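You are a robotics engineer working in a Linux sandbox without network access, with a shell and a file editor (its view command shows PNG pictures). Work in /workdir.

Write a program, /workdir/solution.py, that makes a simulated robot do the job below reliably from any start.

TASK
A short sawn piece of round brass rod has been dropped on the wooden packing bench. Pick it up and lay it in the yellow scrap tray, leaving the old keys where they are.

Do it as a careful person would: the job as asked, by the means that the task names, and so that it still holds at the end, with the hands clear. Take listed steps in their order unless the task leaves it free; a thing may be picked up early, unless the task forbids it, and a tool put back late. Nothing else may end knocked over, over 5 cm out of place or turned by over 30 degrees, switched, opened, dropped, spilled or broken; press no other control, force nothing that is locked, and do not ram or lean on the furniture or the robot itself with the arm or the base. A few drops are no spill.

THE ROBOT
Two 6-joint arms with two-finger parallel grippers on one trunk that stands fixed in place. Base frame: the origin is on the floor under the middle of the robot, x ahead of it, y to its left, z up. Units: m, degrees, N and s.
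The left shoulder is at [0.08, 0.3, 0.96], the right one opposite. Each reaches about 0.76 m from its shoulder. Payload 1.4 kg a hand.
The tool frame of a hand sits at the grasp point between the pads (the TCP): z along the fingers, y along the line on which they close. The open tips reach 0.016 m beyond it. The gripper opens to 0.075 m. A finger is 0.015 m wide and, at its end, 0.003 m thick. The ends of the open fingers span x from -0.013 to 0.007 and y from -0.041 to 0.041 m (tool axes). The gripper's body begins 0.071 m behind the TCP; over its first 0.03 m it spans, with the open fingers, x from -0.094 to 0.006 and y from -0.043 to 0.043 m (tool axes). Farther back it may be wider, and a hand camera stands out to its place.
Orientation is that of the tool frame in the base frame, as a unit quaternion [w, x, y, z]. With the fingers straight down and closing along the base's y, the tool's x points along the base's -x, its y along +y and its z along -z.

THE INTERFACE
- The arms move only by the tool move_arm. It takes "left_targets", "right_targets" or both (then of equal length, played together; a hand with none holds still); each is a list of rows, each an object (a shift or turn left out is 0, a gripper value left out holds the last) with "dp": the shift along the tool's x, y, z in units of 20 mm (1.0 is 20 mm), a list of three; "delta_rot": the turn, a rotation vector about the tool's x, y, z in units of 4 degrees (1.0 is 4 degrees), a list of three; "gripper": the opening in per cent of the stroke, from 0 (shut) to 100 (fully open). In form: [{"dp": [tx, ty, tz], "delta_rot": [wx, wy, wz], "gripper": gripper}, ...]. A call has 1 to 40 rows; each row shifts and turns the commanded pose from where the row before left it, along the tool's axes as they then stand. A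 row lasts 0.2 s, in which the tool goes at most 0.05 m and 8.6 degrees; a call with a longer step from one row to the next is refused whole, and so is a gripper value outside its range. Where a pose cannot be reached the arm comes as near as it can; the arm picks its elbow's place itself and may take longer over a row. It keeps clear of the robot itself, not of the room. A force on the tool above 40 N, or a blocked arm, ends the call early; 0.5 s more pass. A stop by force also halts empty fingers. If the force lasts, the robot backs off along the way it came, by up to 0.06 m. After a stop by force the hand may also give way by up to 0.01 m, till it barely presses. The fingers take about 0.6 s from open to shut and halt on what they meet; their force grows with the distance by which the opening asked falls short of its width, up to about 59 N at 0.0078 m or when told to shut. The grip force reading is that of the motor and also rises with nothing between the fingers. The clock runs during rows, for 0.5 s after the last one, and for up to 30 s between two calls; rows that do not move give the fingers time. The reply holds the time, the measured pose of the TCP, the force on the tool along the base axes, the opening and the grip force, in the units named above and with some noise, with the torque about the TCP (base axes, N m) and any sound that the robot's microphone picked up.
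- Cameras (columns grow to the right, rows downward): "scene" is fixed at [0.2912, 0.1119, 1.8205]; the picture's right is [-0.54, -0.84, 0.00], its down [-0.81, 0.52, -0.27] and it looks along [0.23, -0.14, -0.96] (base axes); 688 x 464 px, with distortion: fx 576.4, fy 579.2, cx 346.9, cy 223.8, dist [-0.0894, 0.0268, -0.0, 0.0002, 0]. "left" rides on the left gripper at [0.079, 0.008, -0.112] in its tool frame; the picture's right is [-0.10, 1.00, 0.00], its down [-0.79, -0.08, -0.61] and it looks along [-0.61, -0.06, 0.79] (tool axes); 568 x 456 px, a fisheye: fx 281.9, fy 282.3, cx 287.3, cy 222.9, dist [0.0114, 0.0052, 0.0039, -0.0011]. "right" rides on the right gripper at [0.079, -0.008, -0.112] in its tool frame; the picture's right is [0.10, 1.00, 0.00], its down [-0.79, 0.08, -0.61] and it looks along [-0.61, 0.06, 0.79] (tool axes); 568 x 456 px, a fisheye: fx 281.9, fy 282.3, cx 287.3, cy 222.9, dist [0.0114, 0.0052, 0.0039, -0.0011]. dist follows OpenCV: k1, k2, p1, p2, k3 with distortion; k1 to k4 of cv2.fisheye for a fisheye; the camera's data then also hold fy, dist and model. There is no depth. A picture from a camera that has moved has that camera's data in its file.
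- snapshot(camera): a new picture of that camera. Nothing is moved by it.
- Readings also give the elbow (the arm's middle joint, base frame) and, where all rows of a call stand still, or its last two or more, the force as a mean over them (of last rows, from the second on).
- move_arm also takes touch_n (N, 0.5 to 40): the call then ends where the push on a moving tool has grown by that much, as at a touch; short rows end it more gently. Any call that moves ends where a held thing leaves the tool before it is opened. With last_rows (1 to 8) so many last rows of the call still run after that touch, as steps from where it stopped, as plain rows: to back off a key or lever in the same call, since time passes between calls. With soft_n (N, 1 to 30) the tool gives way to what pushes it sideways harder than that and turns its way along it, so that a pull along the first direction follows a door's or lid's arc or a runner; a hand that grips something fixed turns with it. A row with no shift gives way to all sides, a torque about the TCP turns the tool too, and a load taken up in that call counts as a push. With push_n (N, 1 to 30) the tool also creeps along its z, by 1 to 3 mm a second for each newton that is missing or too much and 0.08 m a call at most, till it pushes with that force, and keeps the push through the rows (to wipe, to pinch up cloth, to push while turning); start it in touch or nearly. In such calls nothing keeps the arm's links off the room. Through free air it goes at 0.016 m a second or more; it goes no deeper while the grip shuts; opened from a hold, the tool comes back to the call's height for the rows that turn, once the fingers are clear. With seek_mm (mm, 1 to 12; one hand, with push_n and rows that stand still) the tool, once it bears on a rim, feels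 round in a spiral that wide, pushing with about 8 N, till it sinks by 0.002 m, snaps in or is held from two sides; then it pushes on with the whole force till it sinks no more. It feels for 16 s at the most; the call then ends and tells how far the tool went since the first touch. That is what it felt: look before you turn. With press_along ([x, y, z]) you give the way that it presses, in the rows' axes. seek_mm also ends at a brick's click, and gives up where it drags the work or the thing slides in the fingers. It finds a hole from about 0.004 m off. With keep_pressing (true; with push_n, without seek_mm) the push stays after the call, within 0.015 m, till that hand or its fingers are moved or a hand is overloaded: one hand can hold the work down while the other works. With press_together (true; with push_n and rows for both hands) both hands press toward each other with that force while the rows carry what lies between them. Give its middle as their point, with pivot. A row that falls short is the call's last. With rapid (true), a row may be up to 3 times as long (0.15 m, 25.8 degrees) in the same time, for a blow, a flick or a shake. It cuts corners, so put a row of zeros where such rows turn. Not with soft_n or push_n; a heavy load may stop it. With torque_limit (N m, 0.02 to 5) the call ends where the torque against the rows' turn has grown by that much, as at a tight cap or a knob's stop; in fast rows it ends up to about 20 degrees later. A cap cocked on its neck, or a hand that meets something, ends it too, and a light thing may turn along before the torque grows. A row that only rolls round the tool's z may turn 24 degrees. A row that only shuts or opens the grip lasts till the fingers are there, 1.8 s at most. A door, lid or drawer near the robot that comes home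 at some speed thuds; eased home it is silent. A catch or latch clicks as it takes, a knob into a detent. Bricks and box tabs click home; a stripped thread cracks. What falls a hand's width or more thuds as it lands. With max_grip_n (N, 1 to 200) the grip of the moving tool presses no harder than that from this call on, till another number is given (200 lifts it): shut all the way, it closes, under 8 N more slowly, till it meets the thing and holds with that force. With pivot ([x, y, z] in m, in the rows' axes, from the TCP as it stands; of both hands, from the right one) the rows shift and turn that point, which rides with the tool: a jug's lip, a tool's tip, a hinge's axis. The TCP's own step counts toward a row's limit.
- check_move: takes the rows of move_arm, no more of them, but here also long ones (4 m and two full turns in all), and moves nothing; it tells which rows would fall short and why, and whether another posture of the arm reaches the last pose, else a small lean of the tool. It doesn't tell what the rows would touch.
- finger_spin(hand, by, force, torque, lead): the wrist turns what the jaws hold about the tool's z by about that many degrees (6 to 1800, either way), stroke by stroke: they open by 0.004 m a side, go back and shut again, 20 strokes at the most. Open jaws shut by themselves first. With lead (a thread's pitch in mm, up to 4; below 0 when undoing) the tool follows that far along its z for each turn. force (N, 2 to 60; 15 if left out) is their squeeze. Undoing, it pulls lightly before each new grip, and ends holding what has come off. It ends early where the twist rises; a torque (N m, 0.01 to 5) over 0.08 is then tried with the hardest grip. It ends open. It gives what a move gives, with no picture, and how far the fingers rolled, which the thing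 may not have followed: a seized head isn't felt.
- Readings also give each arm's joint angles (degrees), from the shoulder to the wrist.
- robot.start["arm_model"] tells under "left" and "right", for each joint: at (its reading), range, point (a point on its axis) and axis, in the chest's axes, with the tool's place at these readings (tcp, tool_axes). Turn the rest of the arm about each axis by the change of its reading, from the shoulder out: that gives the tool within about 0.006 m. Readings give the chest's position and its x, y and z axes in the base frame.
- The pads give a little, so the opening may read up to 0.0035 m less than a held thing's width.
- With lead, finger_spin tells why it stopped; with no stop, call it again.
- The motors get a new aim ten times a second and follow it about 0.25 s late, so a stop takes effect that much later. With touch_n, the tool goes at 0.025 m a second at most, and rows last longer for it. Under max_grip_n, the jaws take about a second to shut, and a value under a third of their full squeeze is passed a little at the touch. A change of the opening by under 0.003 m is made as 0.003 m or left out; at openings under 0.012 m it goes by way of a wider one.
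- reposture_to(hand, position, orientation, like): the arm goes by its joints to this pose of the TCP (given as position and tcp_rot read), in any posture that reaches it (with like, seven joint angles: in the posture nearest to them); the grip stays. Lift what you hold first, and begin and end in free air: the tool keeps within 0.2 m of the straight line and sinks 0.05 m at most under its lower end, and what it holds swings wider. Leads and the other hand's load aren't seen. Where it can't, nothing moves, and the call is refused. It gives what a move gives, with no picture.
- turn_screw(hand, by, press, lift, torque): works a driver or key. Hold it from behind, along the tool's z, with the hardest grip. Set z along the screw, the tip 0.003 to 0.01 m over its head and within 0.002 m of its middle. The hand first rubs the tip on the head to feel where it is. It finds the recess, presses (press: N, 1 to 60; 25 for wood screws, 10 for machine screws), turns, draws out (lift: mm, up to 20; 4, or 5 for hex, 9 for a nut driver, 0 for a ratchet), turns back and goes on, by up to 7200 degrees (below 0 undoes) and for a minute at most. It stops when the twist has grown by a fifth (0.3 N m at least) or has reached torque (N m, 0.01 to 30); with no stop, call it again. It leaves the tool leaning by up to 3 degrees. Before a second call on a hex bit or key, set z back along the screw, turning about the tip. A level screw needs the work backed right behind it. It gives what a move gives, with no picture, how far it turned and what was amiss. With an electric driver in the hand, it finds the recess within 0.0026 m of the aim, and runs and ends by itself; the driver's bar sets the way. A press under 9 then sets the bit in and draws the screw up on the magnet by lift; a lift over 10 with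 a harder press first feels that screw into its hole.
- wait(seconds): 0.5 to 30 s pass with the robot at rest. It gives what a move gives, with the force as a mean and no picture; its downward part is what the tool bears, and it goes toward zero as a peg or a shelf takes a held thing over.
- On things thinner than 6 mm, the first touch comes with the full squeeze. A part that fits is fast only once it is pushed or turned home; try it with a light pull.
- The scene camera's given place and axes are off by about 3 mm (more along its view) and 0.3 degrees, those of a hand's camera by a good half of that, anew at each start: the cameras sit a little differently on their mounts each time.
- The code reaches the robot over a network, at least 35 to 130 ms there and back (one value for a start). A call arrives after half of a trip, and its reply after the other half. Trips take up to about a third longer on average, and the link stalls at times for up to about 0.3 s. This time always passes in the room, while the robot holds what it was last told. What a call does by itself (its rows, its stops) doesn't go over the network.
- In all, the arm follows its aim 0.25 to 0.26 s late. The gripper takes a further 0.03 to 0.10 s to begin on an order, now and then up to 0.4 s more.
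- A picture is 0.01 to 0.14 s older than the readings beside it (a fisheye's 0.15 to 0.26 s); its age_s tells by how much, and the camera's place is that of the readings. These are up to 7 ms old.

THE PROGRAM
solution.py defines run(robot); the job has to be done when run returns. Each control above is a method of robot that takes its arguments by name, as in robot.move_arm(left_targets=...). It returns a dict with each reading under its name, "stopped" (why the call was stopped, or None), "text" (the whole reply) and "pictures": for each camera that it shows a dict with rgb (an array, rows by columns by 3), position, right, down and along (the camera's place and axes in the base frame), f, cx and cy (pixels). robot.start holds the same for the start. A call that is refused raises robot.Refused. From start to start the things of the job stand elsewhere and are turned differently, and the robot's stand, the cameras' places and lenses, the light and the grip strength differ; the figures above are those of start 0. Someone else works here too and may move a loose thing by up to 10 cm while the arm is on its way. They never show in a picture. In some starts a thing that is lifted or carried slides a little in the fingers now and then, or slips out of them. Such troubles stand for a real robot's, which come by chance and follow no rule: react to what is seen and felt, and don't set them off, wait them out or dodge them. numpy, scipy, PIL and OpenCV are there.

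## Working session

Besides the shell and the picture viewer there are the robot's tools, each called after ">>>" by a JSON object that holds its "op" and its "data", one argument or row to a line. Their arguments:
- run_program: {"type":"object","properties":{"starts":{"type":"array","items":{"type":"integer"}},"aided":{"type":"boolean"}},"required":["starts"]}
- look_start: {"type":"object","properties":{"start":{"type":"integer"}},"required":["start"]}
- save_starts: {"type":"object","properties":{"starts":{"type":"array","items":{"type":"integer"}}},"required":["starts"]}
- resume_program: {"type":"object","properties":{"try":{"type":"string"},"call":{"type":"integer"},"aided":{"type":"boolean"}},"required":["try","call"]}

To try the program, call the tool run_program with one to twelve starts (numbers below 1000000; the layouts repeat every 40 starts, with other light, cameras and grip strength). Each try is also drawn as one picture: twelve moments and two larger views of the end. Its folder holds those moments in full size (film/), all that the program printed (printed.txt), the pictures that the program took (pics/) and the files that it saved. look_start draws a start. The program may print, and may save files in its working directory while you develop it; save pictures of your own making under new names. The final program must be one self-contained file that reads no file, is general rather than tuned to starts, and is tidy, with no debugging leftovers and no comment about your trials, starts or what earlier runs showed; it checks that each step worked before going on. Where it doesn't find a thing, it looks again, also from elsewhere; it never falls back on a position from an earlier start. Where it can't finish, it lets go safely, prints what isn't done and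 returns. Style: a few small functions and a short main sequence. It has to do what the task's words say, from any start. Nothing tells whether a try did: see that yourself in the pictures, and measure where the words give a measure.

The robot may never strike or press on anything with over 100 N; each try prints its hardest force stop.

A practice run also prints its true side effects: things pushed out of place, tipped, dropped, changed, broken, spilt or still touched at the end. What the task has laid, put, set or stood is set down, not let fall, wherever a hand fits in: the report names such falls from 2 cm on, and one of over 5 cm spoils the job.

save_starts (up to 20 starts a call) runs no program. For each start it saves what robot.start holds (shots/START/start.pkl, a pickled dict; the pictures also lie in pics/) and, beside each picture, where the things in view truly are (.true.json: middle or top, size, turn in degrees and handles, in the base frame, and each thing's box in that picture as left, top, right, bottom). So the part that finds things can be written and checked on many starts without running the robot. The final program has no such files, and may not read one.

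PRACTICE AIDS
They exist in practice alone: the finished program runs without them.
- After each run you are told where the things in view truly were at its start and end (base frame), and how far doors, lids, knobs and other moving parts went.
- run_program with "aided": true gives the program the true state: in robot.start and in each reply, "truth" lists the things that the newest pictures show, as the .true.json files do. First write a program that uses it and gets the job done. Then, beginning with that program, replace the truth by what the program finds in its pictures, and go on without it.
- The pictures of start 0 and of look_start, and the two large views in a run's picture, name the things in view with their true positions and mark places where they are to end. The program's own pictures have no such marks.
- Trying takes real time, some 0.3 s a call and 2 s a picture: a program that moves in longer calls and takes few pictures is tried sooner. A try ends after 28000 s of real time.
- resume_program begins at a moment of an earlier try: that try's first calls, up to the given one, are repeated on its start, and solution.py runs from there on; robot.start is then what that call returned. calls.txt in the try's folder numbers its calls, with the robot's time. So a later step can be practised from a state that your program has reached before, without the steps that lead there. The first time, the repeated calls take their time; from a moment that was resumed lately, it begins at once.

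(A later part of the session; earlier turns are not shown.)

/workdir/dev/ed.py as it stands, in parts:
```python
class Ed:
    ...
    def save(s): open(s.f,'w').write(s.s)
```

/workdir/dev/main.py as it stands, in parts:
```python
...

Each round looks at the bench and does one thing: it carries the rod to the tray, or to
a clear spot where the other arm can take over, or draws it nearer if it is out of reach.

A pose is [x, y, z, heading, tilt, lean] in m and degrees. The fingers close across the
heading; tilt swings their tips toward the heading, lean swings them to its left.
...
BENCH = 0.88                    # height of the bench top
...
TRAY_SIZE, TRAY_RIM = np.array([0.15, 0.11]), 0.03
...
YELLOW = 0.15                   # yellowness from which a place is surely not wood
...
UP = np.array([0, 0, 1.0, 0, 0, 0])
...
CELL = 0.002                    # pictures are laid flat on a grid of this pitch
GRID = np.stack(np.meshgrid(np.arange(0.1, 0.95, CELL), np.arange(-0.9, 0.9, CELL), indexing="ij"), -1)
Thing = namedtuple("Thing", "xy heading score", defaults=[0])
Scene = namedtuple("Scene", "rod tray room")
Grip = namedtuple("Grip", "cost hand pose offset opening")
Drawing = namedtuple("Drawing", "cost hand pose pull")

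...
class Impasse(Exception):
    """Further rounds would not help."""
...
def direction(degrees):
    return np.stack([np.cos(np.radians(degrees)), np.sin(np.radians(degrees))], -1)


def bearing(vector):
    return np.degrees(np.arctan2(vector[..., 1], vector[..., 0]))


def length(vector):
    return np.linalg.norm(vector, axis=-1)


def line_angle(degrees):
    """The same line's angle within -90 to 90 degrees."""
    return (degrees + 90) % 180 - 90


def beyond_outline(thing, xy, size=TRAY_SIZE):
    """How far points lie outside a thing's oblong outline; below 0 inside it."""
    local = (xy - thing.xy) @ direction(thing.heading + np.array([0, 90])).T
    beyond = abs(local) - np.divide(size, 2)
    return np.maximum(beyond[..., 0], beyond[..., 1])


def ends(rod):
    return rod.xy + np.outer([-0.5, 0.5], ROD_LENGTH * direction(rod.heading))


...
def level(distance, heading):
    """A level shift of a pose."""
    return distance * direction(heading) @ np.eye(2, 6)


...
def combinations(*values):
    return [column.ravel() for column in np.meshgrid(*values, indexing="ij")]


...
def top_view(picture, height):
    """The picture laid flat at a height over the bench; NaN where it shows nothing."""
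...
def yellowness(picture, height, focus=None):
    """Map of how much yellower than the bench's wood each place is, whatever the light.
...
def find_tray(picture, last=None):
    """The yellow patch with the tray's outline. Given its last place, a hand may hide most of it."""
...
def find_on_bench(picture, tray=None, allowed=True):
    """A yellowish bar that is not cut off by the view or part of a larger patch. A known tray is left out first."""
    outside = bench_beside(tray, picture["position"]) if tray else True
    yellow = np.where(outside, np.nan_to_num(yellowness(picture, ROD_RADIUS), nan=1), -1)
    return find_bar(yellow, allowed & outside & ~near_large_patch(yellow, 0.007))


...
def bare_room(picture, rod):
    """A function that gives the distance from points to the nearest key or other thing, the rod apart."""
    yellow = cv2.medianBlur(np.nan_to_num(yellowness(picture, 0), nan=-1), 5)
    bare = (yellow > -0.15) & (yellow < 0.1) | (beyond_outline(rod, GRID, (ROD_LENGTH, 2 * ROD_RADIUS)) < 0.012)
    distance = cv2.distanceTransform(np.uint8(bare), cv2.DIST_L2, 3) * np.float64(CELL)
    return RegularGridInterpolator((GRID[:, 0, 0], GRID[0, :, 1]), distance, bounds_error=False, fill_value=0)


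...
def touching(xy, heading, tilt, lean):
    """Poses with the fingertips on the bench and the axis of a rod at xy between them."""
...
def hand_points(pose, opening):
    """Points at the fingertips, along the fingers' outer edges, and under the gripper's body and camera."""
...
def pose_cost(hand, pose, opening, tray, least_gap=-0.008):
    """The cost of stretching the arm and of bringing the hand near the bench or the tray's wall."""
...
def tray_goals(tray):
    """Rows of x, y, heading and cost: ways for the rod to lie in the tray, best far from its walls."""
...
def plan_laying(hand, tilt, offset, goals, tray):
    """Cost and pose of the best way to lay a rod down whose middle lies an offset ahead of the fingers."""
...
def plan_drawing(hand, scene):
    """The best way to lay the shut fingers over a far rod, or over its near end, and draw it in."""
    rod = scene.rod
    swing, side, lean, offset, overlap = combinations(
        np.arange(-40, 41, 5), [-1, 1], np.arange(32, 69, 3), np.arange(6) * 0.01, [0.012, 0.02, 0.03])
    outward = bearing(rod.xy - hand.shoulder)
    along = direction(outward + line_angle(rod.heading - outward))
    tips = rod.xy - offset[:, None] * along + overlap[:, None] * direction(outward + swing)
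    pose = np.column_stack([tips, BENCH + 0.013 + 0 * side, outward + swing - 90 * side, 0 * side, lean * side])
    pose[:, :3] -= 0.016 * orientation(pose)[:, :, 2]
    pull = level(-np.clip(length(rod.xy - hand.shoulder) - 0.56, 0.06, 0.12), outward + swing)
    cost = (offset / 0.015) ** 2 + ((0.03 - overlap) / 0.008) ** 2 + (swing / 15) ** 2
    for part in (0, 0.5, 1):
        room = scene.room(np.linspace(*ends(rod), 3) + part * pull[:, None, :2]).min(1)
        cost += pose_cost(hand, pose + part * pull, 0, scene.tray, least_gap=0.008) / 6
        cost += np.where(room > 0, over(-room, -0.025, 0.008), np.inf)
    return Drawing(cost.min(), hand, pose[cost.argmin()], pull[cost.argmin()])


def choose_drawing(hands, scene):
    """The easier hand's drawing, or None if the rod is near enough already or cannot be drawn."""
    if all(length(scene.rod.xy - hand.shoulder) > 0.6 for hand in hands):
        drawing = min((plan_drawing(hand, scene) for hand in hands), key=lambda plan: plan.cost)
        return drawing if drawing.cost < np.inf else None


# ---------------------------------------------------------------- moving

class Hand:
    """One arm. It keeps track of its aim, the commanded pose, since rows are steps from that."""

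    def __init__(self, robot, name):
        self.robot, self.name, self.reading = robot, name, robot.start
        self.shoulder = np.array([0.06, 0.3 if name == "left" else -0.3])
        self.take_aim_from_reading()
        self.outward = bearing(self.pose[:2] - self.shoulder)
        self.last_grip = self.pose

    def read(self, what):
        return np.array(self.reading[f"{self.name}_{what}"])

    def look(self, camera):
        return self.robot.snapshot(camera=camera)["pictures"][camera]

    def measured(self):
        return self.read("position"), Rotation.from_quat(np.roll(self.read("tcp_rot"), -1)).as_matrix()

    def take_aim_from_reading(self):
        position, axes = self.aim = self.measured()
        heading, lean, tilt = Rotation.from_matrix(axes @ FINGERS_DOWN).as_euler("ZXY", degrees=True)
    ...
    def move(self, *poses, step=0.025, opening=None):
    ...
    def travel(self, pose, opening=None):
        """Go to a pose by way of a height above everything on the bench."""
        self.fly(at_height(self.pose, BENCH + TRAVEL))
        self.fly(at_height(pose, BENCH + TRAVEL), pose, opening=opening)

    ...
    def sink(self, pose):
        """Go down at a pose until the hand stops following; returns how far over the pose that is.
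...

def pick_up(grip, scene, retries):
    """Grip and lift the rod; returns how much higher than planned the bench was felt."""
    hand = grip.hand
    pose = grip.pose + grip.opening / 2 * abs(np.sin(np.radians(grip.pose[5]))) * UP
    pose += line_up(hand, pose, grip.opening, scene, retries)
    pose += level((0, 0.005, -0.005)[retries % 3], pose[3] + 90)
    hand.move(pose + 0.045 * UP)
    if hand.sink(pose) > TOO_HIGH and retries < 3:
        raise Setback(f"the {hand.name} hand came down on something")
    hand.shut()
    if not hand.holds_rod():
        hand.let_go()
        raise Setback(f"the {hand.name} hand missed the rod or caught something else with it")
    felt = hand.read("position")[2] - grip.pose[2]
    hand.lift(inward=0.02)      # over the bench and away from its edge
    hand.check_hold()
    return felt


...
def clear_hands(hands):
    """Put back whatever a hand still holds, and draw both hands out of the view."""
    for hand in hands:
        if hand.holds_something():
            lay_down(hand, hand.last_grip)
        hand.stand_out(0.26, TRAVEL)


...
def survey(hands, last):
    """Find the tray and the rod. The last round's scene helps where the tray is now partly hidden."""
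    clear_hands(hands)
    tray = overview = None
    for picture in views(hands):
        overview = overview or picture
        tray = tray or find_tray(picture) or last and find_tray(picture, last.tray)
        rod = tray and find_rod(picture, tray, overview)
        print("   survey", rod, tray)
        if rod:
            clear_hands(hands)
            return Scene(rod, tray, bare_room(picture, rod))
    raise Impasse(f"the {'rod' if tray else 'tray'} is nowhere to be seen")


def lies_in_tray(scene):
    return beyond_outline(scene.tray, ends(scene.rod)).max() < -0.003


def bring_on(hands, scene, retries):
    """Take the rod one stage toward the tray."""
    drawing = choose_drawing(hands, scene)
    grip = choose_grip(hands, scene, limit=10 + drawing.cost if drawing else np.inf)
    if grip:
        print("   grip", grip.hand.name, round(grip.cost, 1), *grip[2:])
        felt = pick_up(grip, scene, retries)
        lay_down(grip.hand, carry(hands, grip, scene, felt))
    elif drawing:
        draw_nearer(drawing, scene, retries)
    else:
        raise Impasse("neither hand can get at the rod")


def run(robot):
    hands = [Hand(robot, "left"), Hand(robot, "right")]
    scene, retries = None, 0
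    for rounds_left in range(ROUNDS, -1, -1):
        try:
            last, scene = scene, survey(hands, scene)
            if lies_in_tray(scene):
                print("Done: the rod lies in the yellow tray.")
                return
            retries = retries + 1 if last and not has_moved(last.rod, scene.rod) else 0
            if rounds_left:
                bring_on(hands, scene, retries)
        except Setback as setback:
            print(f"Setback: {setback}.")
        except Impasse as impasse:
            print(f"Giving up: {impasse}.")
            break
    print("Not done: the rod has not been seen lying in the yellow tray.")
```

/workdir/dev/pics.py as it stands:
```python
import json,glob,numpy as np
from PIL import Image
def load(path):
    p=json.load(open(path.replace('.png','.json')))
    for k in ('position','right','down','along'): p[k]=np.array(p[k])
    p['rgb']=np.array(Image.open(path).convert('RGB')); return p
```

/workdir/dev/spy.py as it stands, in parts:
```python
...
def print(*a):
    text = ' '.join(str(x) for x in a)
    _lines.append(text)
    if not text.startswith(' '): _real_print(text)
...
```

View /workdir/dev/o.png

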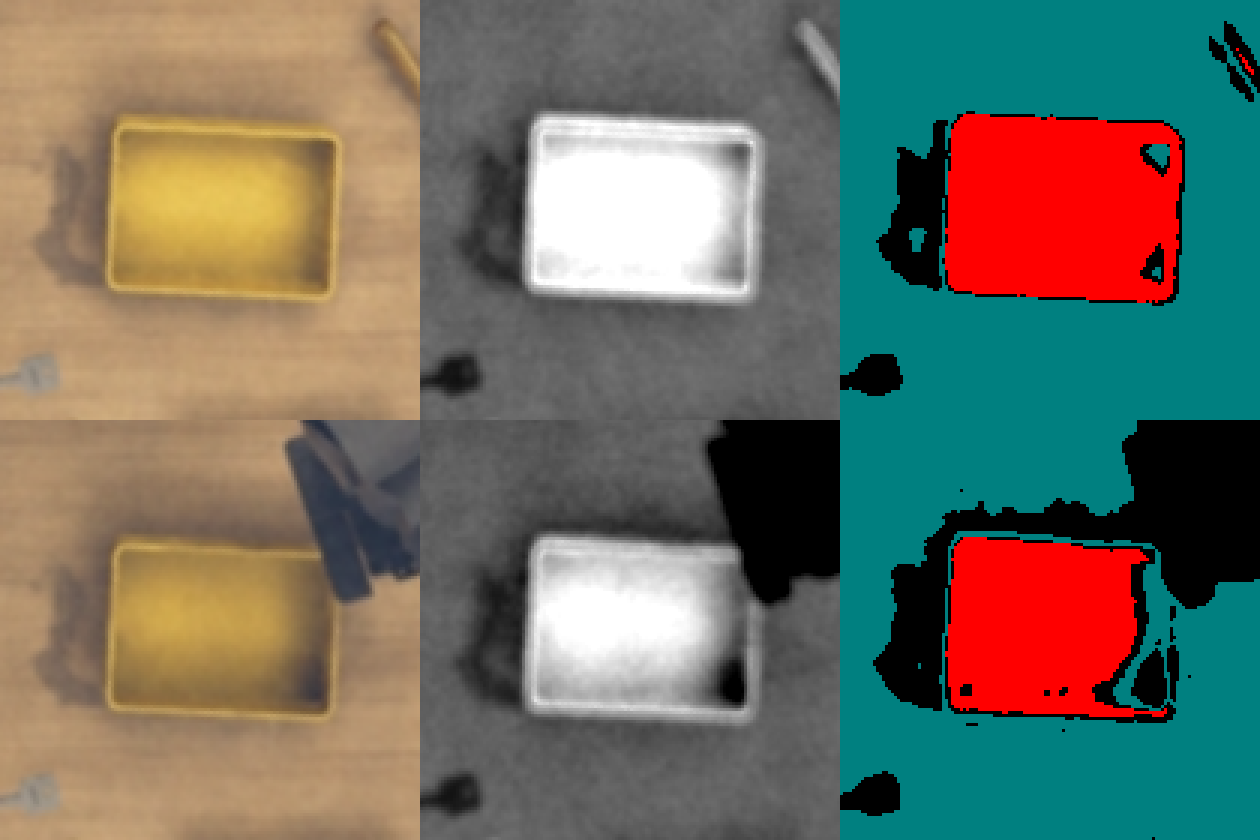

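```bash
cd /workdir && cp dev/main.py dev/main_v15.py && python3 - <<'E'
import glob,re,ast
import numpy as np
n=0
for f in sorted(glob.glob('runs/*/log.txt')):
    T=[ast.literal_eval(m) for m in re.findall(r'TRAY (\[[^\]]*\])',open(f).read())]
    if T:
        n+=1; T=np.array(T); d=np.linalg.norm(T-T[0],axis=1).max()
        if d>0.015: print(f,round(d,3),round(np.linalg.norm(np.diff(T,axis=0),axis=1).max(),3))
print(n)
E
grep -l "tray has moved" runs/*/printed.txt; grep -l "nowhere\|neither" runs/*/printed.txt
cat > dev/t31.py <<'E'
# tray tracking under a hand: false moves and simulated true moves, for several variants
import sys,glob,pickle
from multiprocessing import Pool
from main import *
import main
from pics import load
def variant(picture,last,mode):
    yellow = yellowness(picture, TRAY_RIM / 2)
    wood=abs(yellow)<0.07
    w=1
    if mode=='bright':
        red=top_view(picture,TRAY_RIM/2)[...,0]
        wood&=red>0.85*np.median(red[wood])
    if mode=='half': w=0.3
    if mode=='none': w=0
    evidence = np.float32(yellow > YELLOW) - w*np.float32(wood)
    spill = np.float32((yellow > YELLOW))
    window = GRID[:121, :121] - GRID[60, 60]
    i,j=np.int32((last.xy-GRID[0,0])/CELL); sl=np.s_[max(i-140,0):i+140,j-140:j+140]
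    evidence,spill,G=evidence[sl],spill[sl],GRID[sl]
    best, best_score = None, -0.1
    shift = length(G - last.xy)
    for heading in range(0, 180, 3):
        outside = beyond_outline(Thing(0, heading), window)
        inside, around = np.float32(outside < 0.002), np.float32(abs(outside - 0.016) < 0.01)
        score = (cv2.filter2D(evidence, -1, inside) - 2 * cv2.filter2D(spill, -1, around)) / inside.sum()
        score = score - 0.002 * abs(line_angle(heading - last.heading)) - 1.5 * shift - (shift > 0.15)
        if score.max() > best_score:
            best, best_score = Thing(G.reshape(-1, 2)[score.argmax()], heading), score.max()
    return best or last
MODES=['old','bright','half','none']
def one(d):
    cv2.setNumThreads(1)
    rng=np.random.default_rng(int(d[-4:])); out=[]; last=None
    for f in sorted(glob.glob(d+'/pics/*scene.png'))[1:]:
        p=load(f); t=find_tray(p)
        if t and find_tray.score>0.86: last=t; continue
        if not last: continue
        wrong=Thing(last.xy+rng.uniform(0.04,0.1)*direction(rng.uniform(0,360)),last.heading)
        out.append((f,[length(variant(p,last,m).xy-last.xy) for m in MODES],[length(variant(p,wrong,m).xy-last.xy) for m in MODES]))
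    return out
if __name__=='__main__':
    R=sum(Pool(4).map(one,sorted(glob.glob('runs/03[2-5]_*'))),[])
    a=np.array([r[1] for r in R]); b=np.array([r[2] for r in R])
    print(len(R),MODES,'false moves',(a>0.012).sum(0),'>6mm',(a>0.006).sum(0),'true move: err>2cm',(b>0.02).sum(0),'median',np.median(b,0).round(4))
    for r in R:
        if max(r[1])>0.01: print(r[0],np.round(r[1],3))
E
nproc; time OMP_NUM_THREADS=1 python3 dev/t31.py
```

```text
runs/013_start22/log.txt 0.113 0.063
runs/013_start24/log.txt 0.131 0.054
runs/013_start4/log.txt 0.545 0.061
runs/013_start5/log.txt 0.018 0.016
runs/020_start1012/log.txt 0.372 0.171
runs/020_start1020/log.txt 0.112 0.038
runs/020_start1022/log.txt 0.525 0.176
runs/022_start1284/log.txt 0.077 0.085
runs/022_start1300/log.txt 0.019 0.011
runs/022_start1302/log.txt 0.101 0.101
runs/025_start1414/log.txt 0.015 0.008
78
runs/034_start2054/printed.txt
runs/027_start2013/printed.txt
runs/034_start2048/printed.txt
2
65 ['old', 'bright', 'half', 'none'] false moves [5 0 0 0] >6mm [6 1 1 1] true move: err>2cm [ 7  5  4 20] median [0.0028 0.0028 0.0028 0.004 ]
runs/034_start2054/pics/042_scene.png [0.02  0.002 0.    0.   ]
runs/034_start2054/pics/051_scene.png [0.02  0.002 0.    0.   ]
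runs/034_start2054/pics/060_scene.png [0.02  0.002 0.    0.   ]
runs/034_start2054/pics/069_scene.png [0.018 0.002 0.    0.   ]
runs/034_start2054/pics/078_scene.png [0.02  0.002 0.    0.   ]
real	5m38.155s
user	10m45.792s
sys	0m9.775s
```

```bash
cd /workdir && grep -B2 -A1 "TRAY" runs/022_start1302/log.txt | cut -c1-210 | head -30; echo; grep -B2 -A1 "TRAY" runs/022_start1284/log.txt | cut -c1-210 | head -40; cat dev/mc.py; cat dev/t17.py
```

```text
   1.4 l travel.0.8       [0.3964, 0.3022, 0.9745] e[-1. -1. -5.] F[-1.  0. -4.] w0.0750 g0  ROD [0.494, 0.076, 0.886] y-69.0 t0 TRAY [0.567, -0.063] y78.0
   2.9 l travel.0.6       [0.3198, 0.3024, 0.9796] e[-0.  0. -0.] F[ 4. -1.  1.] w0.0750 g0  ROD [0.494, 0.076, 0.886] y-69.0 t0
--
 123.2 l sink.0.3         [0.5369, 0.0543, 0.8979] e[-2.  2.  9.] F[ 7. -1.  5.] w0.0702 g0  ROD [0.561, 0.04, 0.886] y-25.0 t90
 124.2 l sink.0.7         [0.537, 0.0542, 0.8969] e[-2.  2. 21.] F[ 7. -1.  9.] w0.0703 g1  ROD [0.561, 0.04, 0.886] y-25.0 t90
 127.1 l shut.1.5         [0.5375, 0.0519, 0.8968] e[-1. -0. 21.] F[-5.  2.  4.] w0.0112 g57  ROD [0.557, 0.006, 0.887] y-67.0 t91 TRAY [0.545, -0.162] y76.0
 129.7 l lift.1.0         [0.5317, 0.0549, 0.9544] e[-3.  0. -2.] F[-0. -0. -0.] w0.0112 g57  ROD [0.551, 0.01, 0.941] y-67.0 t90
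--
   height -0.0011999999999999789
 192.4 r let_go.0.9       [0.5403, -0.1745, 0.9028] e[0. 1. 7.] F[-6. -0.  0.] w0.0112 g58  ROD [0.541, -0.163, 0.89] y73.0 t93
 193.6 r let_go.0.9       [0.5402, -0.1737, 0.9029] e[0. 2. 8.] F[-4.  0.  1.] w0.0281 g0  ROD [0.547, -0.163, 0.889] y74.0 t90 TRAY [0.552, -0.163] y76.0
 195.9 r lift.0.3         [0.5403, -0.1739, 0.9647] e[0. 2. 2.] F[-3.  1.  0.] w0.0282 g0  ROD [0.547, -0.163, 0.889] y73.0 t90

   1.4 l travel.1.0       [0.3965, 0.2967, 0.9733] e[-2. -1. -7.] F[-6.  1. -3.] w0.0750 g0  ROD [0.507, 0.232, 0.886] y-54.0 t0 TRAY [0.562, 0.062] y165.0
   3.2 l travel.0.6       [0.3201, 0.2974, 0.9795] e[ 0. -0. -0.] F[ 4. -1.  1.] w0.0750 g0  ROD [0.507, 0.232, 0.886] y-54.0 t0
--
  33.0 l hover.0.6        [0.5161, -0.0038, 0.9505] e[-1.  3.  2.] F[-11.   9.  -6.] w0.0112 g60  ROD [0.519, -0.001, 0.935] y-22.0 t4
  33.8 l hover.1.6        [0.5141, -0.0038, 0.9217] e[-3.  3. -7.] F[ 4. -3.  1.] w0.0112 g60  ROD [0.517, 0.0, 0.905] y-22.0 t5
  35.2 l carry.1.5        [0.5146, -0.0046, 0.9219] e[-2.  2. -7.] F[ 3. -2.  0.] w0.0402 g0  ROD [0.515, 0.001, 0.886] y-22.0 t0 TRAY [0.566, 0.07] y164.0
Setback: DROPPED.
--
  63.1 l hover.1.8        [0.543, 0.0004, 0.9403] e[ -2.   0. -14.] F[10. -7.  2.] w0.0119 g57  ROD [0.52, 0.011, 0.924] y-19.0 t4
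  63.9 l hover.1.7        [0.5433, 0.0, 0.9236] e[ -2.  -0. -11.] F[10. -7.  2.] w0.0119 g58  ROD [0.52, 0.011, 0.908] y-20.0 t3
  65.6 l carry.1.4        [0.5435, -0.0008, 0.9248] e[-2. -1. -9.] F[ 6. -4.  0.] w0.0399 g0  ROD [0.52, 0.011, 0.886] y-20.0 t0 TRAY [0.57, 0.078] y163.0
Setback: DROPPED.
--
      snap 8 scene  ROD [0.52, 0.011, 0.886] y-20.0 t0
  82.0 l pick_up.0.7      [0.5191, 0.0118, 0.9487] e[1. 2. 7.] F[-0.  2.  2.] w0.0300 g0  ROD [0.52, 0.011, 0.886] y-20.0 t0
  83.3 l sink.1.9         [0.5231, 0.0091, 0.9324] e[ 5. -1. 16.] F[ 3. -1.  4.] w0.0300 g0  ROD [0.52, 0.011, 0.886] y-20.0 t0 TRAY [0.573, 0.076] y164.0
  84.1 l sink.3.2         [0.5265, 0.0076, 0.9321] e[ 8. -2. 22.] F[ 2. -1.  5.] w0.0300 g0  ROD [0.52, 0.011, 0.886] y-20.0 t0 TRAY [0.577, 0.075] y164.0
  86.9 l shut.0.8         [0.5207, 0.0106, 0.916] e[3. 1. 6.] F[-5.  5. -1.] w0.0000 g46  ROD [0.52, 0.011, 0.886] y-20.0 t0 TRAY [0.576, 0.07] y166.0
  87.7 l let_go.0.8       [0.5208, 0.0106, 0.9161] e[3. 1. 6.] F[-3.  3. -1.] w0.0000 g46  ROD [0.52, 0.011, 0.886] y-20.0 t0
  88.9 l let_go.1.0       [0.5214, 0.0091, 0.916] e[ 3. -1.  6.] F[ 1. -1.  1.] w0.0169 g0  ROD [0.52, 0.011, 0.886] y-20.0 t0 TRAY [0.578, 0.073] y165.0
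Setback: the left hand missed the rod or caught something else with it.
  90.2 l travel.0.2       [0.5189, 0.0115, 0.9769] e[ 1.  2. -3.] F[-4.  4. -3.] w0.0169 g0  ROD [0.52, 0.011, 0.886] y-20.0 t0 TRAY [0.577, 0.073] y164.0
  93.8 l travel.0.3       [0.3235, 0.2962, 0.9798] e[ 4. -2. -0.] F[ 4. -1.  1.] w0.0169 g0  ROD [0.52, 0.011, 0.886] y-20.0 t0
--
 105.3 l pick_up.0.5      [0.4871, 0.0165, 0.9514] e[-0.  1.  4.] F[-8. 10. -4.] w0.0697 g0  ROD [0.52, 0.011, 0.886] y-20.0 t0
 106.5 l sink.0.4         [0.495, 0.01, 0.927] e[-1.  1.  4.] F[-6.  6. -2.] w0.0697 g0  ROD [0.52, 0.011, 0.886] y-20.0 t0
 107.8 l sink.0.8         [0.5016, 0.0076, 0.9213] e[ 0.  2. 16.] F[ 1. -2.  5.] w0.0697 g1  ROD [0.52, 0.011, 0.886] y-20.0 t0 TRAY [0.582, 0.073] y165.0
 108.6 l sink.1.8         [0.5036, 0.009, 0.9205] e[ 2.  3. 21.] F[ 4. -5.  7.] w0.0699 g0  ROD [0.52, 0.011, 0.886] y-20.0 t0 TRAY [0.583, 0.074] y165.0
 111.4 l shut.2.7         [0.507, 0.0043, 0.914] e[ 5. -1. 18.] F[ 2. -3.  6.] w0.0000 g46  ROD [0.524, 0.019, 0.886] y17.0 t0 TRAY [0.61, 0.118] y155.0
 112.4 l let_go.1.7       [0.504, 0.0052, 0.9149] e[ 3. -1.  7.] F[-4.  4. -1.] w0.0000 g46  ROD [0.524, 0.02, 0.886] y17.0 t0
--
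      snap 20 scene  ROD [0.514, 0.148, 0.886] y52.0 t1
 209.8 l pick_up.3.0      [0.506, 0.1218, 0.9388] e[ 1. -3. -5.] F[-6.  5. -3.] w0.0302 g0  ROD [0.514, 0.148, 0.886] y52.0 t1
 211.1 l sink.3.3         [0.5099, 0.1198, 0.9208] e[ 5. -5.  2.] F[-1.  1.  1.] w0.0302 g0  ROD [0.514, 0.148, 0.886] y52.0 t1 TRAY [0.613, 0.117] y156.0
 212.3 l sink.3.8         [0.5119, 0.1203, 0.9112] e[ 7. -4. 12.] F[ 0. -1.  6.] w0.0302 g0  ROD [0.515, 0.148, 0.886] y52.0 t0 TRAY [0.616, 0.117] y157.0
 213.3 l sink.4.5         [0.5124, 0.121, 0.9103] e[ 7. -4. 21.] F[ 3. -5.  9.] w0.0302 g1  ROD [0.515, 0.148, 0.886] y52.0 t0
--
 254.6 r sink.0.2         [0.56, 0.1292, 0.917] e[-0. -1.  5.] F[-8. -6. -2.] w0.0000 g43  ROD [0.534, 0.135, 0.886] y68.0 t0
 255.8 r sink.0.8         [0.562, 0.1305, 0.9031] e[ 2. -0.  8.] F[6. 5. 2.] w0.0000 g43  ROD [0.534, 0.135, 0.886] y68.0 t0
 256.9 r sink.3.1         [0.5678, 0.1348, 0.9007] e[ 7.  4. 20.] F[6. 6. 4.] w0.0000 g43  ROD [0.534, 0.135, 0.886] y68.0 t0 TRAY [0.616, 0.117] y156.0
import pickle,json,time,sys,re
from multiprocessing import Pool
from main import *
np.set_printoptions(precision=3,suppress=True,linewidth=200)
H=[type('H',(),dict(shoulder=np.array([.06,s]),name=n)) for s,n in((.3,'L'),(-.3,'R'))]
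def chain(rod,tray,room,edge=0):
    out=''
    for k in range(5):
        sc=Scene(rod,tray,room); D=choose_drawing(H,sc); g=choose_grip(H,sc,10+D.cost if D else np.inf)
        if g is None:
            if D is None: return False,out+' | NO DRAW r=%.3f'%min(length(rod.xy-h.shoulder) for h in H)
            c,h,q,pull=D; tip=q[:3]+.016*orientation(q)[:,2]
            if c==np.inf: return False,out+' | NO DRAW r=%.3f'%min(length(rod.xy-h.shoulder) for h in H)
            out+=' | DRAW %s %.1f b%d d%.3f tip %s'%(h.name,c,q[5],np.hypot(*wrist_place(h.shoulder,q)[:2]),np.round((tip[:2]-rod.xy)@direction(bearing(rod.xy-h.shoulder)+np.array([0,90])).T*1e3)); rod=Thing(rod.xy+.7*pull[:2],rod.heading)
            gap=beyond_outline(tray,rod.xy+np.outer([-.04,0,.04],direction(rod.heading))).min()
            if gap<0: out+=' HITS TRAY %.0f'%(gap*1e3)
            continue
        c,q=plan_laying(g.hand,g.pose[4],g.offset,all_goals(H,sc),tray)
        if c==np.inf: return False,out+' | NO LAY'
        xy=q[:2]+g.offset*direction(q[3]); ins=beyond_outline(tray,xy)<0
        out+=' | %s %.1f a%d b%d g%d s%d w%d > %s %.1f b%d'%(g.hand.name,g.cost,g.pose[4],g.pose[5],line_angle(g.pose[3]-rod.heading),g.offset*1e3,g.opening*1e3,'T' if ins else str(np.round(xy,2))+' EDGE%.0f TRAY%.0f'%(1e3*(xy[0]-edge),1e3*beyond_outline(tray,xy)),c,q[5])
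        if ins: return True,out
        rod=Thing(xy,q[3])
    return False,out+' LOOP'
def job(i):
    p=pickle.load(open(f'shots/{i}/start.pkl','rb'))['pictures']['scene']
    tray=find_tray(p); rod=find_on_bench(p,tray); room=bare_room(p,rod); rng=np.random.default_rng(i); res=[]
    cl=[x for x in json.load(open(f'shots/{i}/pics/000_scene.true.json'))['things'] if x['name']=='polishing cloth']; edge=cl[0]['centre'][0]-0.15 if cl else 0
    res.append((i,-1,*chain(rod,tray,room,edge),rod,tray))
    while len(res)<1+int(sys.argv[1]):
        r=Thing(rod.xy+rng.uniform(.04,.1)*direction(rng.uniform(0,360)),rod.heading)
        gap=beyond_outline(tray,r.xy+np.outer(np.linspace(-.04,.04,5),direction(r.heading))).min()
        if gap>.02: res.append((i,gap,*chain(r,tray,room,edge),r,tray))
    return res
if __name__=='__main__':
    R=sum(Pool().map(job,range(40)),[])
    for i,gap,ok,out,r,t in R:
        if gap<0 or not ok or 'HITS' in out or (gap<0 and 'DRAW' in out): print(i,'gap%.0f'%(gap*1e3),r.xy,r.heading,out)
    E=[int(m) for x in R for m in re.findall(r'EDGE(-?\d+)',x[3])]; print('edges',sorted(E)[:20],len(E))
    print(sum(x[2] for x in R),len(R),'draws',sum('DRAW' in x[3] for x in R))
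import pickle,glob,re,sys,json,os
sys.path.insert(0,'dev')
from multiprocessing import Pool
from main import *
np.set_printoptions(precision=3,suppress=True,linewidth=200)
src=re.sub(r'None, 0\.04\d*','None, 0.0',open('dev/main.py').read())
M={}; exec(src,M); fb=M['find_bar']
def job(a):
    i,p,t=a
    r=[x for x in t if x['name']=='plug follower']
    T=[x for x in t if x['name']=='brass scrap tray' and 'centre' in x][0]; T=Thing(np.array(T['centre'][:2]),T['yaw'])
    tray=find_tray(p); ts=find_tray.score
    if tray is None: print('no tray',i,ts); tray=T
    c=np.array(r[0]['centre'][:2]) if r else np.zeros(2)
    intray=beyond_outline(T,c)<0
    M['find_bar']=fb
    fb.score=0; rod=M['find_in_tray' if intray else 'find_on_bench'](p,tray) or Thing(np.zeros(2),0); s=fb.score
    def masked(contrast,allowed,*a): return fb(contrast,allowed&(length(GRID-c)>0.06),*a)
    M['find_bar']=masked; masked.score=0
    f=M['find_on_bench'](p,tray); fs=masked.score
    es=0
    if not intray: M['find_bar']=fb; fb.score=0; M['find_in_tray'](p,tray); es=fb.score
    near=min(t,key=lambda x:length(np.array(x.get('centre',x.get('top'))[:2])-f.xy))
    return i,ts,s,length(rod.xy-c) if r else 0,fs,f.xy,near['name'],length(np.array(near.get('centre',near.get('top'))[:2])-f.xy),es,length(tray.xy-T.xy),intray,line_angle(rod.heading-r[0]['yaw']) if r else 0
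def jobs():
    if len(sys.argv)==1:
        for i in sorted(int(x) for x in os.listdir('shots')):
            yield i,pickle.load(open(f'shots/{i}/start.pkl','rb'))['pictures']['scene'],json.load(open(f'shots/{i}/pics/000_scene.true.json'))['things']
    for d in sys.argv[1:]:
        for k,(c,cam,r,last) in enumerate(pickle.load(open(d+'/log.pkl','rb'))[:30]):
            if c in('views','survey') and cam=='scene' and any(x['name']=='brass scrap tray' and 'centre' in x for x in r.get('truth') or []): yield d[5:]+':%d'%k,r['pictures']['scene'],r['truth']
if __name__=='__main__':
    R=Pool().map(job,list(jobs())); print(len(R))
    print('tray min',sorted((round(float(r[1]),2),r[0]) for r in R)[:6],'err',max(r[9] for r in R))
    print('rod min',sorted((round(float(r[2]),3),r[0]) for r in R if not r[10])[:8]); print('in tray min',sorted((round(float(r[2]),3),r[0]) for r in R if r[10])[:4])
    print('err max',sorted((round(float(r[3]),3),r[0],float(r[11])) for r in R)[-5:]); print('ang max',sorted((abs(float(r[11])),r[0]) for r in R)[-5:])
    print('empty tray max',sorted((round(float(r[8]),3),r[0]) for r in R)[-5:])
    for r in sorted(R,key=lambda r:-r[4])[:8]: print(r[0],'true %.3f false %.3f'%(r[2],r[4]),r[5],r[6],'%.3f'%r[7])
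```

```bash
cd /workdir && python3 - <<'E'
import sys
sys.path.insert(0,'dev'); from ed import Ed
e=Ed()
e.rep('''    evidence = np.float32(yellow > YELLOW) - np.float32(abs(yellow) < 0.07)
''','''    # What looks like wood counts little against it, since the tray looks the same in a hand's shadow.
    evidence = np.float32((yellow > YELLOW) - 0.3 * (abs(yellow) < 0.07))
''')
e.save()
E
cat > dev/e10.py <<'E'


def run(robot):
    hands = [Hand(robot, "left"), Hand(robot, "right")]
    clear_hands(hands)
    tray = find_tray(hands[0].look("scene"))
    rod = Thing(np.array([0.621, 0.06]), 171)
    normals = tray.heading + np.arange(0, 360, 90)
    away = normals[((tray.xy - rod.xy) @ direction(normals).T - np.tile(TRAY_SIZE, 2) / 2).argmax()]
    for hand, turn in ((hands[1], 0), (hands[0], 180), (hands[0], 90), (hands[1], 270)):
        plans = [(*plan_laying(hand, tilt, 0, tray_goals(tray), tray), hand) for tilt in (0, 15, 30, 45)]
        cost, pose, hand = min(plans, key=lambda plan: plan[0])
        print("   slide", hand.name, cost, pose, away + turn, tray)
        hand.travel(pose + 0.05 * UP, opening=0)
        hand.sink(pose)
        for k in range(3):
            hand.move(hand.pose + level(0.01, away + turn), step=0.006)
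        clear_hands(hands)
        picture = hand.look("scene")
        tray = find_tray(picture)
        print("   rod", find_on_bench(picture, tray))
E
cat dev/main.py dev/e10.py dev/spy.py > solution.py
```

```text
(no output)
```

>>> {"op": "resume_program", "data": {
  "try": "034_start2048",
  "call": 52,
  "aided": true
}}

```text
start 2048: the program ran to its end; ended at 188 s after 49 calls; force stops 0; side effects: none; picture: runs/036_start2048/film.png
truly, at the start (base frame, m): plug follower middle [0.625, 0.103, 0.886], turned -170.0 degrees; brass scrap tray top [0.591, -0.023, 0.883], turned -97.0 degrees; polishing cloth middle [0.6, 0.501, 0.881], its own corners [[0.448, 0.577, 0.881], [0.449, 0.573, 0.883], [0.749, 0.573, 0.883], [0.749, 0.574, 0.881]], 52% lying open; shop rag middle [0.652, -0.501, 0.881], its own corners [[0.5, -0.385, 0.881], [0.533, -0.643, 0.881], [0.794, -0.613, 0.881], [0.762, -0.356, 0.883]], 100% lying open; brass scrap tray middle [0.591, -0.023, 0.895], turned -97.0 degrees; old key middle [0.77, -0.299, 0.881], turned -76.0 degrees; old key middle [0.82, -0.279, 0.881], turned -65.0 degrees; old key middle [0.818, 0.281, 0.881], turned -100.0 degrees
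truly, at the end (base frame, m): plug follower middle [0.623, 0.058, 0.886], turned 173.0 degrees; brass scrap tray top [0.598, -0.042, 0.883], turned -100.0 degrees; polishing cloth middle [0.6, 0.501, 0.881], its own corners [[0.448, 0.577, 0.881], [0.449, 0.573, 0.883], [0.749, 0.573, 0.883], [0.749, 0.574, 0.881]], 52% lying open; brass scrap tray middle [0.598, -0.042, 0.895], turned -100.0 degrees; shop rag middle [0.652, -0.501, 0.881], its own corners [[0.5, -0.385, 0.881], [0.533, -0.643, 0.881], [0.794, -0.613, 0.881], [0.762, -0.356, 0.883]], 100% lying open
```

```bash
cd /workdir && grep -v "travel\." runs/036_start2048/log.txt | cut -c1-190
```

```text
      snap 0 scene  ROD [0.621, 0.052, 0.886] y171.0 t0
   slide right 2.0337471640952978 [  0.5956  -0.0313   0.8993 114.      30.     -30.    ] 264 Thing(xy=array([ 0.598, -0.03 ]), heading=84, score=0)
 110.2 r sink.1.2         [0.5943, -0.0313, 0.9126] e[-1. -0. -7.] F[1. 1. 1.] w0.0000 g43  ROD [0.621, 0.052, 0.886] y171.0 t0
 111.8 r sink.3.4         [0.6037, -0.0252, 0.9112] e[ 8.  6. 21.] F[10.  3.  5.] w0.0000 g43  ROD [0.623, 0.058, 0.886] y173.0 t0 TRAY [0.602, -0.021] y-97.0
 112.8 r run.4.7          [0.6036, -0.0276, 0.9113] e[ 9. 14. 21.] F[9. 5. 4.] w0.0000 g43  ROD [0.623, 0.058, 0.886] y173.0 t0 TRAY [0.602, -0.022] y-97.0
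 113.8 r run.4.6          [0.6025, -0.0373, 0.9109] e[ 9. 14. 20.] F[7. 3. 2.] w0.0000 g43  ROD [0.623, 0.058, 0.886] y173.0 t0 TRAY [0.601, -0.031] y-97.0
 114.8 r run.4.6          [0.6012, -0.047, 0.9104] e[ 9. 14. 20.] F[4. 2. 3.] w0.0000 g43  ROD [0.623, 0.058, 0.886] y173.0 t0 TRAY [0.6, -0.04] y-97.0
      snap 1 scene  ROD [0.623, 0.058, 0.886] y173.0 t0
   rod Thing(xy=array([0.628, 0.056]), heading=170, score=np.float32(0.12586594))
   slide left 5.806874659554755 [  0.6057  -0.0396   0.8993 -99.      30.      30.    ] 444 Thing(xy=array([ 0.602, -0.048]), heading=81, score=0)
 131.6 l sink.0.3         [0.5989, -0.0394, 0.9267] e[-6. -1.  7.] F[-8.  5. -1.] w0.0000 g43  ROD [0.623, 0.058, 0.886] y173.0 t0
 132.8 l sink.0.3         [0.602, -0.0409, 0.9111] e[-4. -1.  6.] F[ 4. -2.  2.] w0.0000 g44  ROD [0.623, 0.058, 0.886] y173.0 t0
 134.0 l sink.1.2         [0.6056, -0.0432, 0.8991] e[-0. -4. 10.] F[ 8. -5.  2.] w0.0000 g43  ROD [0.623, 0.058, 0.886] y173.0 t0 TRAY [0.597, -0.046] y-100.0
 135.0 l sink.3.1         [0.6103, -0.0465, 0.8978] e[ 5. -7. 21.] F[ 3. -2.  4.] w0.0000 g43  ROD [0.623, 0.058, 0.886] y173.0 t0 TRAY [0.602, -0.05] y-98.0
 136.0 l run.4.4          [0.6109, -0.045, 0.8978] e[  4. -15.  21.] F[ 7. -6.  2.] w0.0000 g43  ROD [0.623, 0.058, 0.886] y173.0 t0
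 137.0 l run.4.4          [0.6139, -0.0336, 0.8974] e[  6. -14.  20.] F[ 0. -2.  3.] w0.0000 g42  ROD [0.623, 0.058, 0.886] y173.0 t0 TRAY [0.602, -0.047] y-98.0
 138.1 l run.4.2          [0.6162, -0.021, 0.8977] e[  7. -11.  21.] F[ 1. -1.  1.] w0.0000 g43  ROD [0.623, 0.058, 0.886] y173.0 t0 TRAY [0.601, -0.042] y-97.0
      snap 2 scene  ROD [0.623, 0.058, 0.886] y173.0 t0
   rod Thing(xy=array([0.6286, 0.056 ]), heading=175, score=np.float32(0.12329366))
   slide left 5.737350509348692 [  0.6092  -0.0354   0.8993 -96.      30.      30.    ] 354 Thing(xy=array([ 0.606, -0.044]), heading=84, score=0)
 154.4 l sink.0.3         [0.6038, -0.0358, 0.9255] e[-5. -1.  6.] F[-7.  3. -1.] w0.0000 g43  ROD [0.623, 0.058, 0.886] y173.0 t0
 155.6 l sink.0.4         [0.6072, -0.0372, 0.9114] e[-2. -2.  8.] F[ 4. -2.  1.] w0.0000 g43  ROD [0.623, 0.058, 0.886] y173.0 t0
 156.8 l sink.1.0         [0.61, -0.039, 0.8994] e[ 1. -4. 10.] F[ 9. -6.  3.] w0.0000 g44  ROD [0.623, 0.058, 0.886] y173.0 t0 TRAY [0.601, -0.042] y-96.0
 157.8 l sink.3.2         [0.6154, -0.0422, 0.8983] e[ 6. -7. 21.] F[ 7. -5.  4.] w0.0000 g43  ROD [0.623, 0.058, 0.886] y173.0 t0 TRAY [0.606, -0.046] y-96.0
 158.8 l run.2.5          [0.6198, -0.0431, 0.8978] e[ 1. -7. 20.] F[-14.   8.  -0.] w0.0000 g43  ROD [0.623, 0.058, 0.886] y173.0 t0 TRAY [0.61, -0.047] y-96.0
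 160.1 l run.2.6          [0.6231, -0.0421, 0.8985] e[ 0. -8. 21.] F[ 2. -2.  2.] w0.0000 g43  ROD [0.623, 0.058, 0.886] y173.0 t0 TRAY [0.612, -0.047] y-96.0
 161.1 l run.2.7          [0.6245, -0.0395, 0.8979] e[-0. -9. 21.] F[-10.   4.  -0.] w0.0000 g43  ROD [0.623, 0.058, 0.886] y173.0 t0 TRAY [0.613, -0.046] y-96.0
      snap 3 scene  ROD [0.623, 0.058, 0.886] y173.0 t0
   rod Thing(xy=array([0.6282, 0.0562]), heading=175, score=np.float32(0.12569974))
   slide right 2.3180887853270997 [  0.6293  -0.0581   0.8993  84.      30.     -30.    ] 534 Thing(xy=array([ 0.618, -0.048]), heading=84, score=0)
 177.1 r sink.0.8         [0.6281, -0.0574, 0.9134] e[-1.  1. -6.] F[9. 3. 1.] w0.0000 g43  ROD [0.623, 0.058, 0.886] y173.0 t0
 178.5 r sink.4.4         [0.6419, -0.0514, 0.9122] e[13.  7. 21.] F[10.  5.  4.] w0.0000 g43  ROD [0.623, 0.058, 0.886] y173.0 t0 TRAY [0.628, -0.037] y-95.0
 179.5 r run.4.5          [0.633, -0.0519, 0.9126] e[14.  5. 21.] F[7. 4. 4.] w0.0000 g44  ROD [0.623, 0.058, 0.886] y173.0 t0 TRAY [0.621, -0.04] y-96.0
 180.6 r run.4.4          [0.6249, -0.0529, 0.9122] e[15.  3. 21.] F[8. 2. 3.] w0.0000 g43  ROD [0.623, 0.058, 0.886] y173.0 t0 TRAY [0.614, -0.041] y-97.0
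 181.6 r run.4.3          [0.6139, -0.0522, 0.912] e[14.  3. 21.] F[6. 2. 4.] w0.0000 g43  ROD [0.623, 0.058, 0.886] y173.0 t0 TRAY [0.604, -0.04] y-99.0
      snap 4 scene  ROD [0.623, 0.058, 0.886] y173.0 t0
   rod Thing(xy=array([0.6287, 0.0562]), heading=175, score=np.float32(0.12358292))
```

```bash
cd /workdir && python3 - <<'E'
import sys
sys.path.insert(0,'dev'); from ed import Ed
e=Ed()
e.rep('''Each round looks at the bench and does one thing: it carries the rod to the tray, or to
a clear spot where the other arm can take over, or draws it nearer if it is out of reach.
''','''Each round looks at the bench and does one thing: it carries the rod to the tray, or to
a clear spot where the other arm can take over, or draws it nearer if it is out of reach,
or nudges the tray aside if the rod has come to lie against it.
''')
e.rep('''Scene = namedtuple("Scene", "rod tray room")''','''Scene = namedtuple("Scene", "rod tray room rod_seen", defaults=[True])''')
e.rep('''Drawing = namedtuple("Drawing", "cost hand pose pull")''','''Stroke = namedtuple("Stroke", "cost hand pose shift")''')
e.rep('''    return Drawing(cost.min(), hand,''','''    return Stroke(cost.min(), hand,''')
e.rep('''        return drawing if drawing.cost < np.inf else None

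''','''        return drawing if drawing.cost < np.inf else None


def plan_nudge(hand, scene):
    """The best way to put the shut fingers into the tray and push it away from the rod by its opposite wall."""
    tray = scene.tray
    normals, depths = tray.heading + np.arange(0, 360, 90), np.tile(TRAY_SIZE, 2) / 2
    wall = (direction(normals) @ (tray.xy - scene.rod.xy) / depths).argmax()
    turn, tilt, lean = combinations(np.arange(-60, 61, 15), np.arange(0, 46, 15), np.arange(-30, 31, 15))
    pose = touching(np.tile(tray.xy, (len(turn), 1)), bearing(tray.xy - hand.shoulder) + turn, tilt, lean) + 0.006 * UP
    fingers = hand_points(pose, 0)[1]
    ahead = (fingers[..., :2] - tray.xy) @ direction(normals[wall]) * (fingers[..., 2] < BENCH + TRAY_RIM)
    pose += level(depths[wall] - ahead.max(1, keepdims=True) - 0.012, normals[wall])
    push = level(0.038, normals[wall])
    cost = pose_cost(hand, pose, 0, tray) + pose_cost(hand, pose + push, 0, tray._replace(xy=tray.xy + push[:2]))
    cost += (lean / 35) ** 2 + (turn / 60) ** 2
    return Stroke(cost.min(), hand, pose[cost.argmin()], push)


def choose_nudge(hands, scene):
    """The easier hand's nudge if the rod lies by the tray's wall or has gone from sight, as it does against it."""
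    if not scene.rod_seen or 0 < beyond_outline(scene.tray, scene.rod.xy) < 0.022:
        nudge = min((plan_nudge(hand, scene) for hand in hands), key=lambda plan: plan.cost)
        return nudge if nudge.cost < np.inf else None

''')
e.rep('''def pick_up(grip, scene, retries):''','''def nudge_tray(nudge):
    _, hand, pose, push = nudge
    print("   nudge", hand.name, nudge.cost, pose, push)
    hand.travel(pose + 0.04 * UP, opening=0)
    for part in (0, 1, 0.5):
        hand.move(pose + part * push, step=0.008)


def pick_up(grip, scene, retries):''')
e.rep('''    """Find the tray and the rod. The last round's scene helps where the tray is now partly hidden."""''',
'''    """Find the tray and the rod. The last round's scene helps where either of them is now hidden."""''')
e.rep('''    raise Impasse(f"the {'rod' if tray else 'tray'} is nowhere to be seen")''','''    if tray and last:
        return last._replace(tray=tray, rod_seen=False)
    raise Impasse(f"the {'rod' if tray else 'tray'} is nowhere to be seen")''')
e.rep('''    return beyond_outline(scene.tray, ends(scene.rod)).max() < -0.003''','''    return scene.rod_seen and beyond_outline(scene.tray, ends(scene.rod)).max() < -0.003''')
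e.rep('''    """Take the rod one stage toward the tray."""
''','''    """Take the rod one stage toward the tray."""
    if not scene.rod_seen:
        raise Impasse("the rod is no longer to be seen")
''')
e.rep('''    scene, retries = None, 0
''','''    scene, retries, before_nudging = None, 0, None
''')
e.rep('''            if rounds_left:
                bring_on(hands, scene, retries)
''','''            if not rounds_left:
                break
            nudge = choose_nudge(hands, scene)
            if nudge and retries < 4 and length(scene.tray.xy - (before_nudging or scene.tray).xy) < 0.018:
                before_nudging = before_nudging or scene.tray
                nudge_tray(nudge)
            else:
                bring_on(hands, scene, retries)
''')
e.save()
E
cat > dev/t32.py <<'E'
import pickle,json
from multiprocessing import Pool
from main import *
np.set_printoptions(precision=3,suppress=True,linewidth=200)
H=[type('H',(),dict(shoulder=np.array([.06,s]),name=n)) for s,n in((.3,'L'),(-.3,'R'))]
def job(i):
    p=pickle.load(open(f'shots/{i}/start.pkl','rb'))['pictures']['scene']
    tray=find_tray(p); rod=find_on_bench(p,tray); room=bare_room(p,rod)
    n=choose_nudge(H,Scene(rod,tray,room,False))
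    out='%2d gap %.0f '%(i,1e3*beyond_outline(tray,rod.xy))+('%s %.1f %s dir %.0f'%(n.hand.name,n.cost,n.pose,bearing(n.shift[:2])) if n else 'NONE')
    out+=' | all walls: '+''.join('y' if choose_nudge(H,Scene(Thing(tray.xy+0.1*direction(tray.heading+a),0),tray,room,False)) else '-' for a in (0,90,180,270))
    return out
if __name__=='__main__':
    print('\n'.join(Pool().map(job,range(40))))
E
OMP_NUM_THREADS=1 python3 dev/t32.py; cat dev/main.py dev/spy.py > solution.py
```

```text
 0 gap 138 R 6.8 [ 0.551 -0.09   0.903 22.932 30.     0.   ] dir -162 | all walls: yyyy
 1 gap 177 R 6.4 [  0.625  -0.138   0.905 -24.532  30.     15.   ] dir -84 | all walls: yyyy
 2 gap 322 R 5.6 [  0.501  -0.141   0.905  24.031  15.    -15.   ] dir -108 | all walls: yyyy
 3 gap 50 R 7.3 [  0.65   -0.164   0.905  29.826  30.    -30.   ] dir -111 | all walls: -yyy
 4 gap 88 L 5.5 [  0.552   0.032   0.905 -24.918  30.    -15.   ] dir -105 | all walls: yyyy
 5 gap 208 R 8.0 [  0.678  -0.237   0.905  40.225  30.    -30.   ] dir -93 | all walls: y-yy
 6 gap 154 R 5.5 [  0.54   -0.248   0.905  11.983  15.    -15.   ] dir -96 | all walls: yyyy
 7 gap 175 R 7.2 [  0.59   -0.099   0.905  21.27   30.    -30.   ] dir -132 | all walls: yyyy
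 8 gap 56 R 6.5 [  0.58   -0.072   0.905  57.67   15.    -30.   ] dir -96 | all walls: yyyy
 9 gap 99 L 6.0 [  0.509  -0.063   0.905 -79.28   30.     15.   ] dir -135 | all walls: yyyy
10 gap 160 R 5.5 [  0.578  -0.145   0.905  20.256  30.    -15.   ] dir -54 | all walls: yyyy
11 gap 138 R 6.0 [  0.561  -0.173   0.905  46.437  15.    -15.   ] dir -120 | all walls: yyyy
12 gap 76 L 5.5 [  0.505   0.007   0.905 -27.443  30.    -15.   ] dir -105 | all walls: yyyy
13 gap 211 R 6.5 [  0.629  -0.118   0.905  34.654  30.    -30.   ] dir -105 | all walls: -yyy
14 gap 195 R 7.8 [  0.637  -0.113   0.905  67.135  30.    -30.   ] dir -93 | all walls: y-yy
15 gap 172 R 8.8 [  0.667  -0.104   0.904  37.428  45.    -15.   ] dir -63 | all walls: y-yy
16 gap 172 R 5.5 [  0.589  -0.217   0.905  14.721  30.    -15.   ] dir -63 | all walls: yyyy
17 gap 160 L 6.1 [  0.551  -0.018   0.905 -14.982  30.    -30.   ] dir -129 | all walls: yyyy
18 gap 108 R 7.0 [  0.664  -0.147   0.905  49.073  30.    -30.   ] dir -63 | all walls: y-yy
19 gap 100 R 10.5 [  0.656  -0.048   0.904  40.78   45.    -15.   ] dir -54 | all walls: yy-y
20 gap 48 R 5.8 [ 0.543 -0.008  0.905  4.032 30.    15.   ] dir -30 | all walls: yyyy
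21 gap 164 L 5.3 [ 0.437  0.29   0.903  6.476 30.     0.   ] dir -75 | all walls: yyyy
22 gap 45 R 6.3 [  0.596  -0.073   0.905  55.103  30.    -30.   ] dir -12 | all walls: yyyy
23 gap 212 L 6.1 [  0.534  -0.033   0.905 -75.158  30.     15.   ] dir -120 | all walls: yyyy
24 gap 240 R 6.3 [  0.634  -0.09    0.905  53.102  30.    -30.   ] dir -66 | all walls: yy-y
25 gap 132 R 5.8 [  0.531  -0.124   0.905  37.763  15.    -15.   ] dir -132 | all walls: yyyy
26 gap 191 R 6.3 [  0.619  -0.095   0.905  52.939  30.    -30.   ] dir -27 | all walls: yyyy
27 gap 73 R 5.8 [ 0.515 -0.138  0.905 18.997 15.    15.   ] dir -177 | all walls: yyyy
28 gap 67 L 7.2 [  0.615   0.038   0.905   6.801  30.    -30.   ] dir -144 | all walls: yyyy
29 gap 72 R 5.8 [  0.599  -0.15    0.905  18.947  30.    -15.   ] dir -72 | all walls: yyyy
30 gap 158 R 6.3 [  0.498  -0.135   0.905  20.582  15.    -15.   ] dir -156 | all walls: yyyy
31 gap 154 R 6.0 [  0.603  -0.199   0.903 -15.246  30.      0.   ] dir -105 | all walls: yyyy
32 gap 128 R 6.0 [  0.573  -0.022   0.905 -13.871  30.     15.   ] dir -69 | all walls: yyyy
33 gap 168 R 6.8 [ 0.53  -0.09   0.903 40.385 30.     0.   ] dir -141 | all walls: yyyy
34 gap 133 L 6.0 [  0.567   0.018   0.905 -71.305  30.     15.   ] dir -123 | all walls: yyyy
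35 gap 140 R 7.1 [  0.661  -0.144   0.905  64.388  30.    -30.   ] dir -48 | all walls: yyyy
36 gap 115 R 7.8 [  0.664  -0.121   0.905  65.293  30.    -30.   ] dir -99 | all walls: y--y
37 gap 173 R 12.2 [  0.705  -0.143   0.904  31.409  45.    -30.   ] dir -75 | all walls: yy-y
38 gap 95 R 6.3 [  0.657  -0.165   0.905  45.894  30.    -30.   ] dir -60 | all walls: yy-y
39 gap 104 R 5.9 [  0.533  -0.139   0.905  36.685  15.    -15.   ] dir -126 | all walls: yyyy
```

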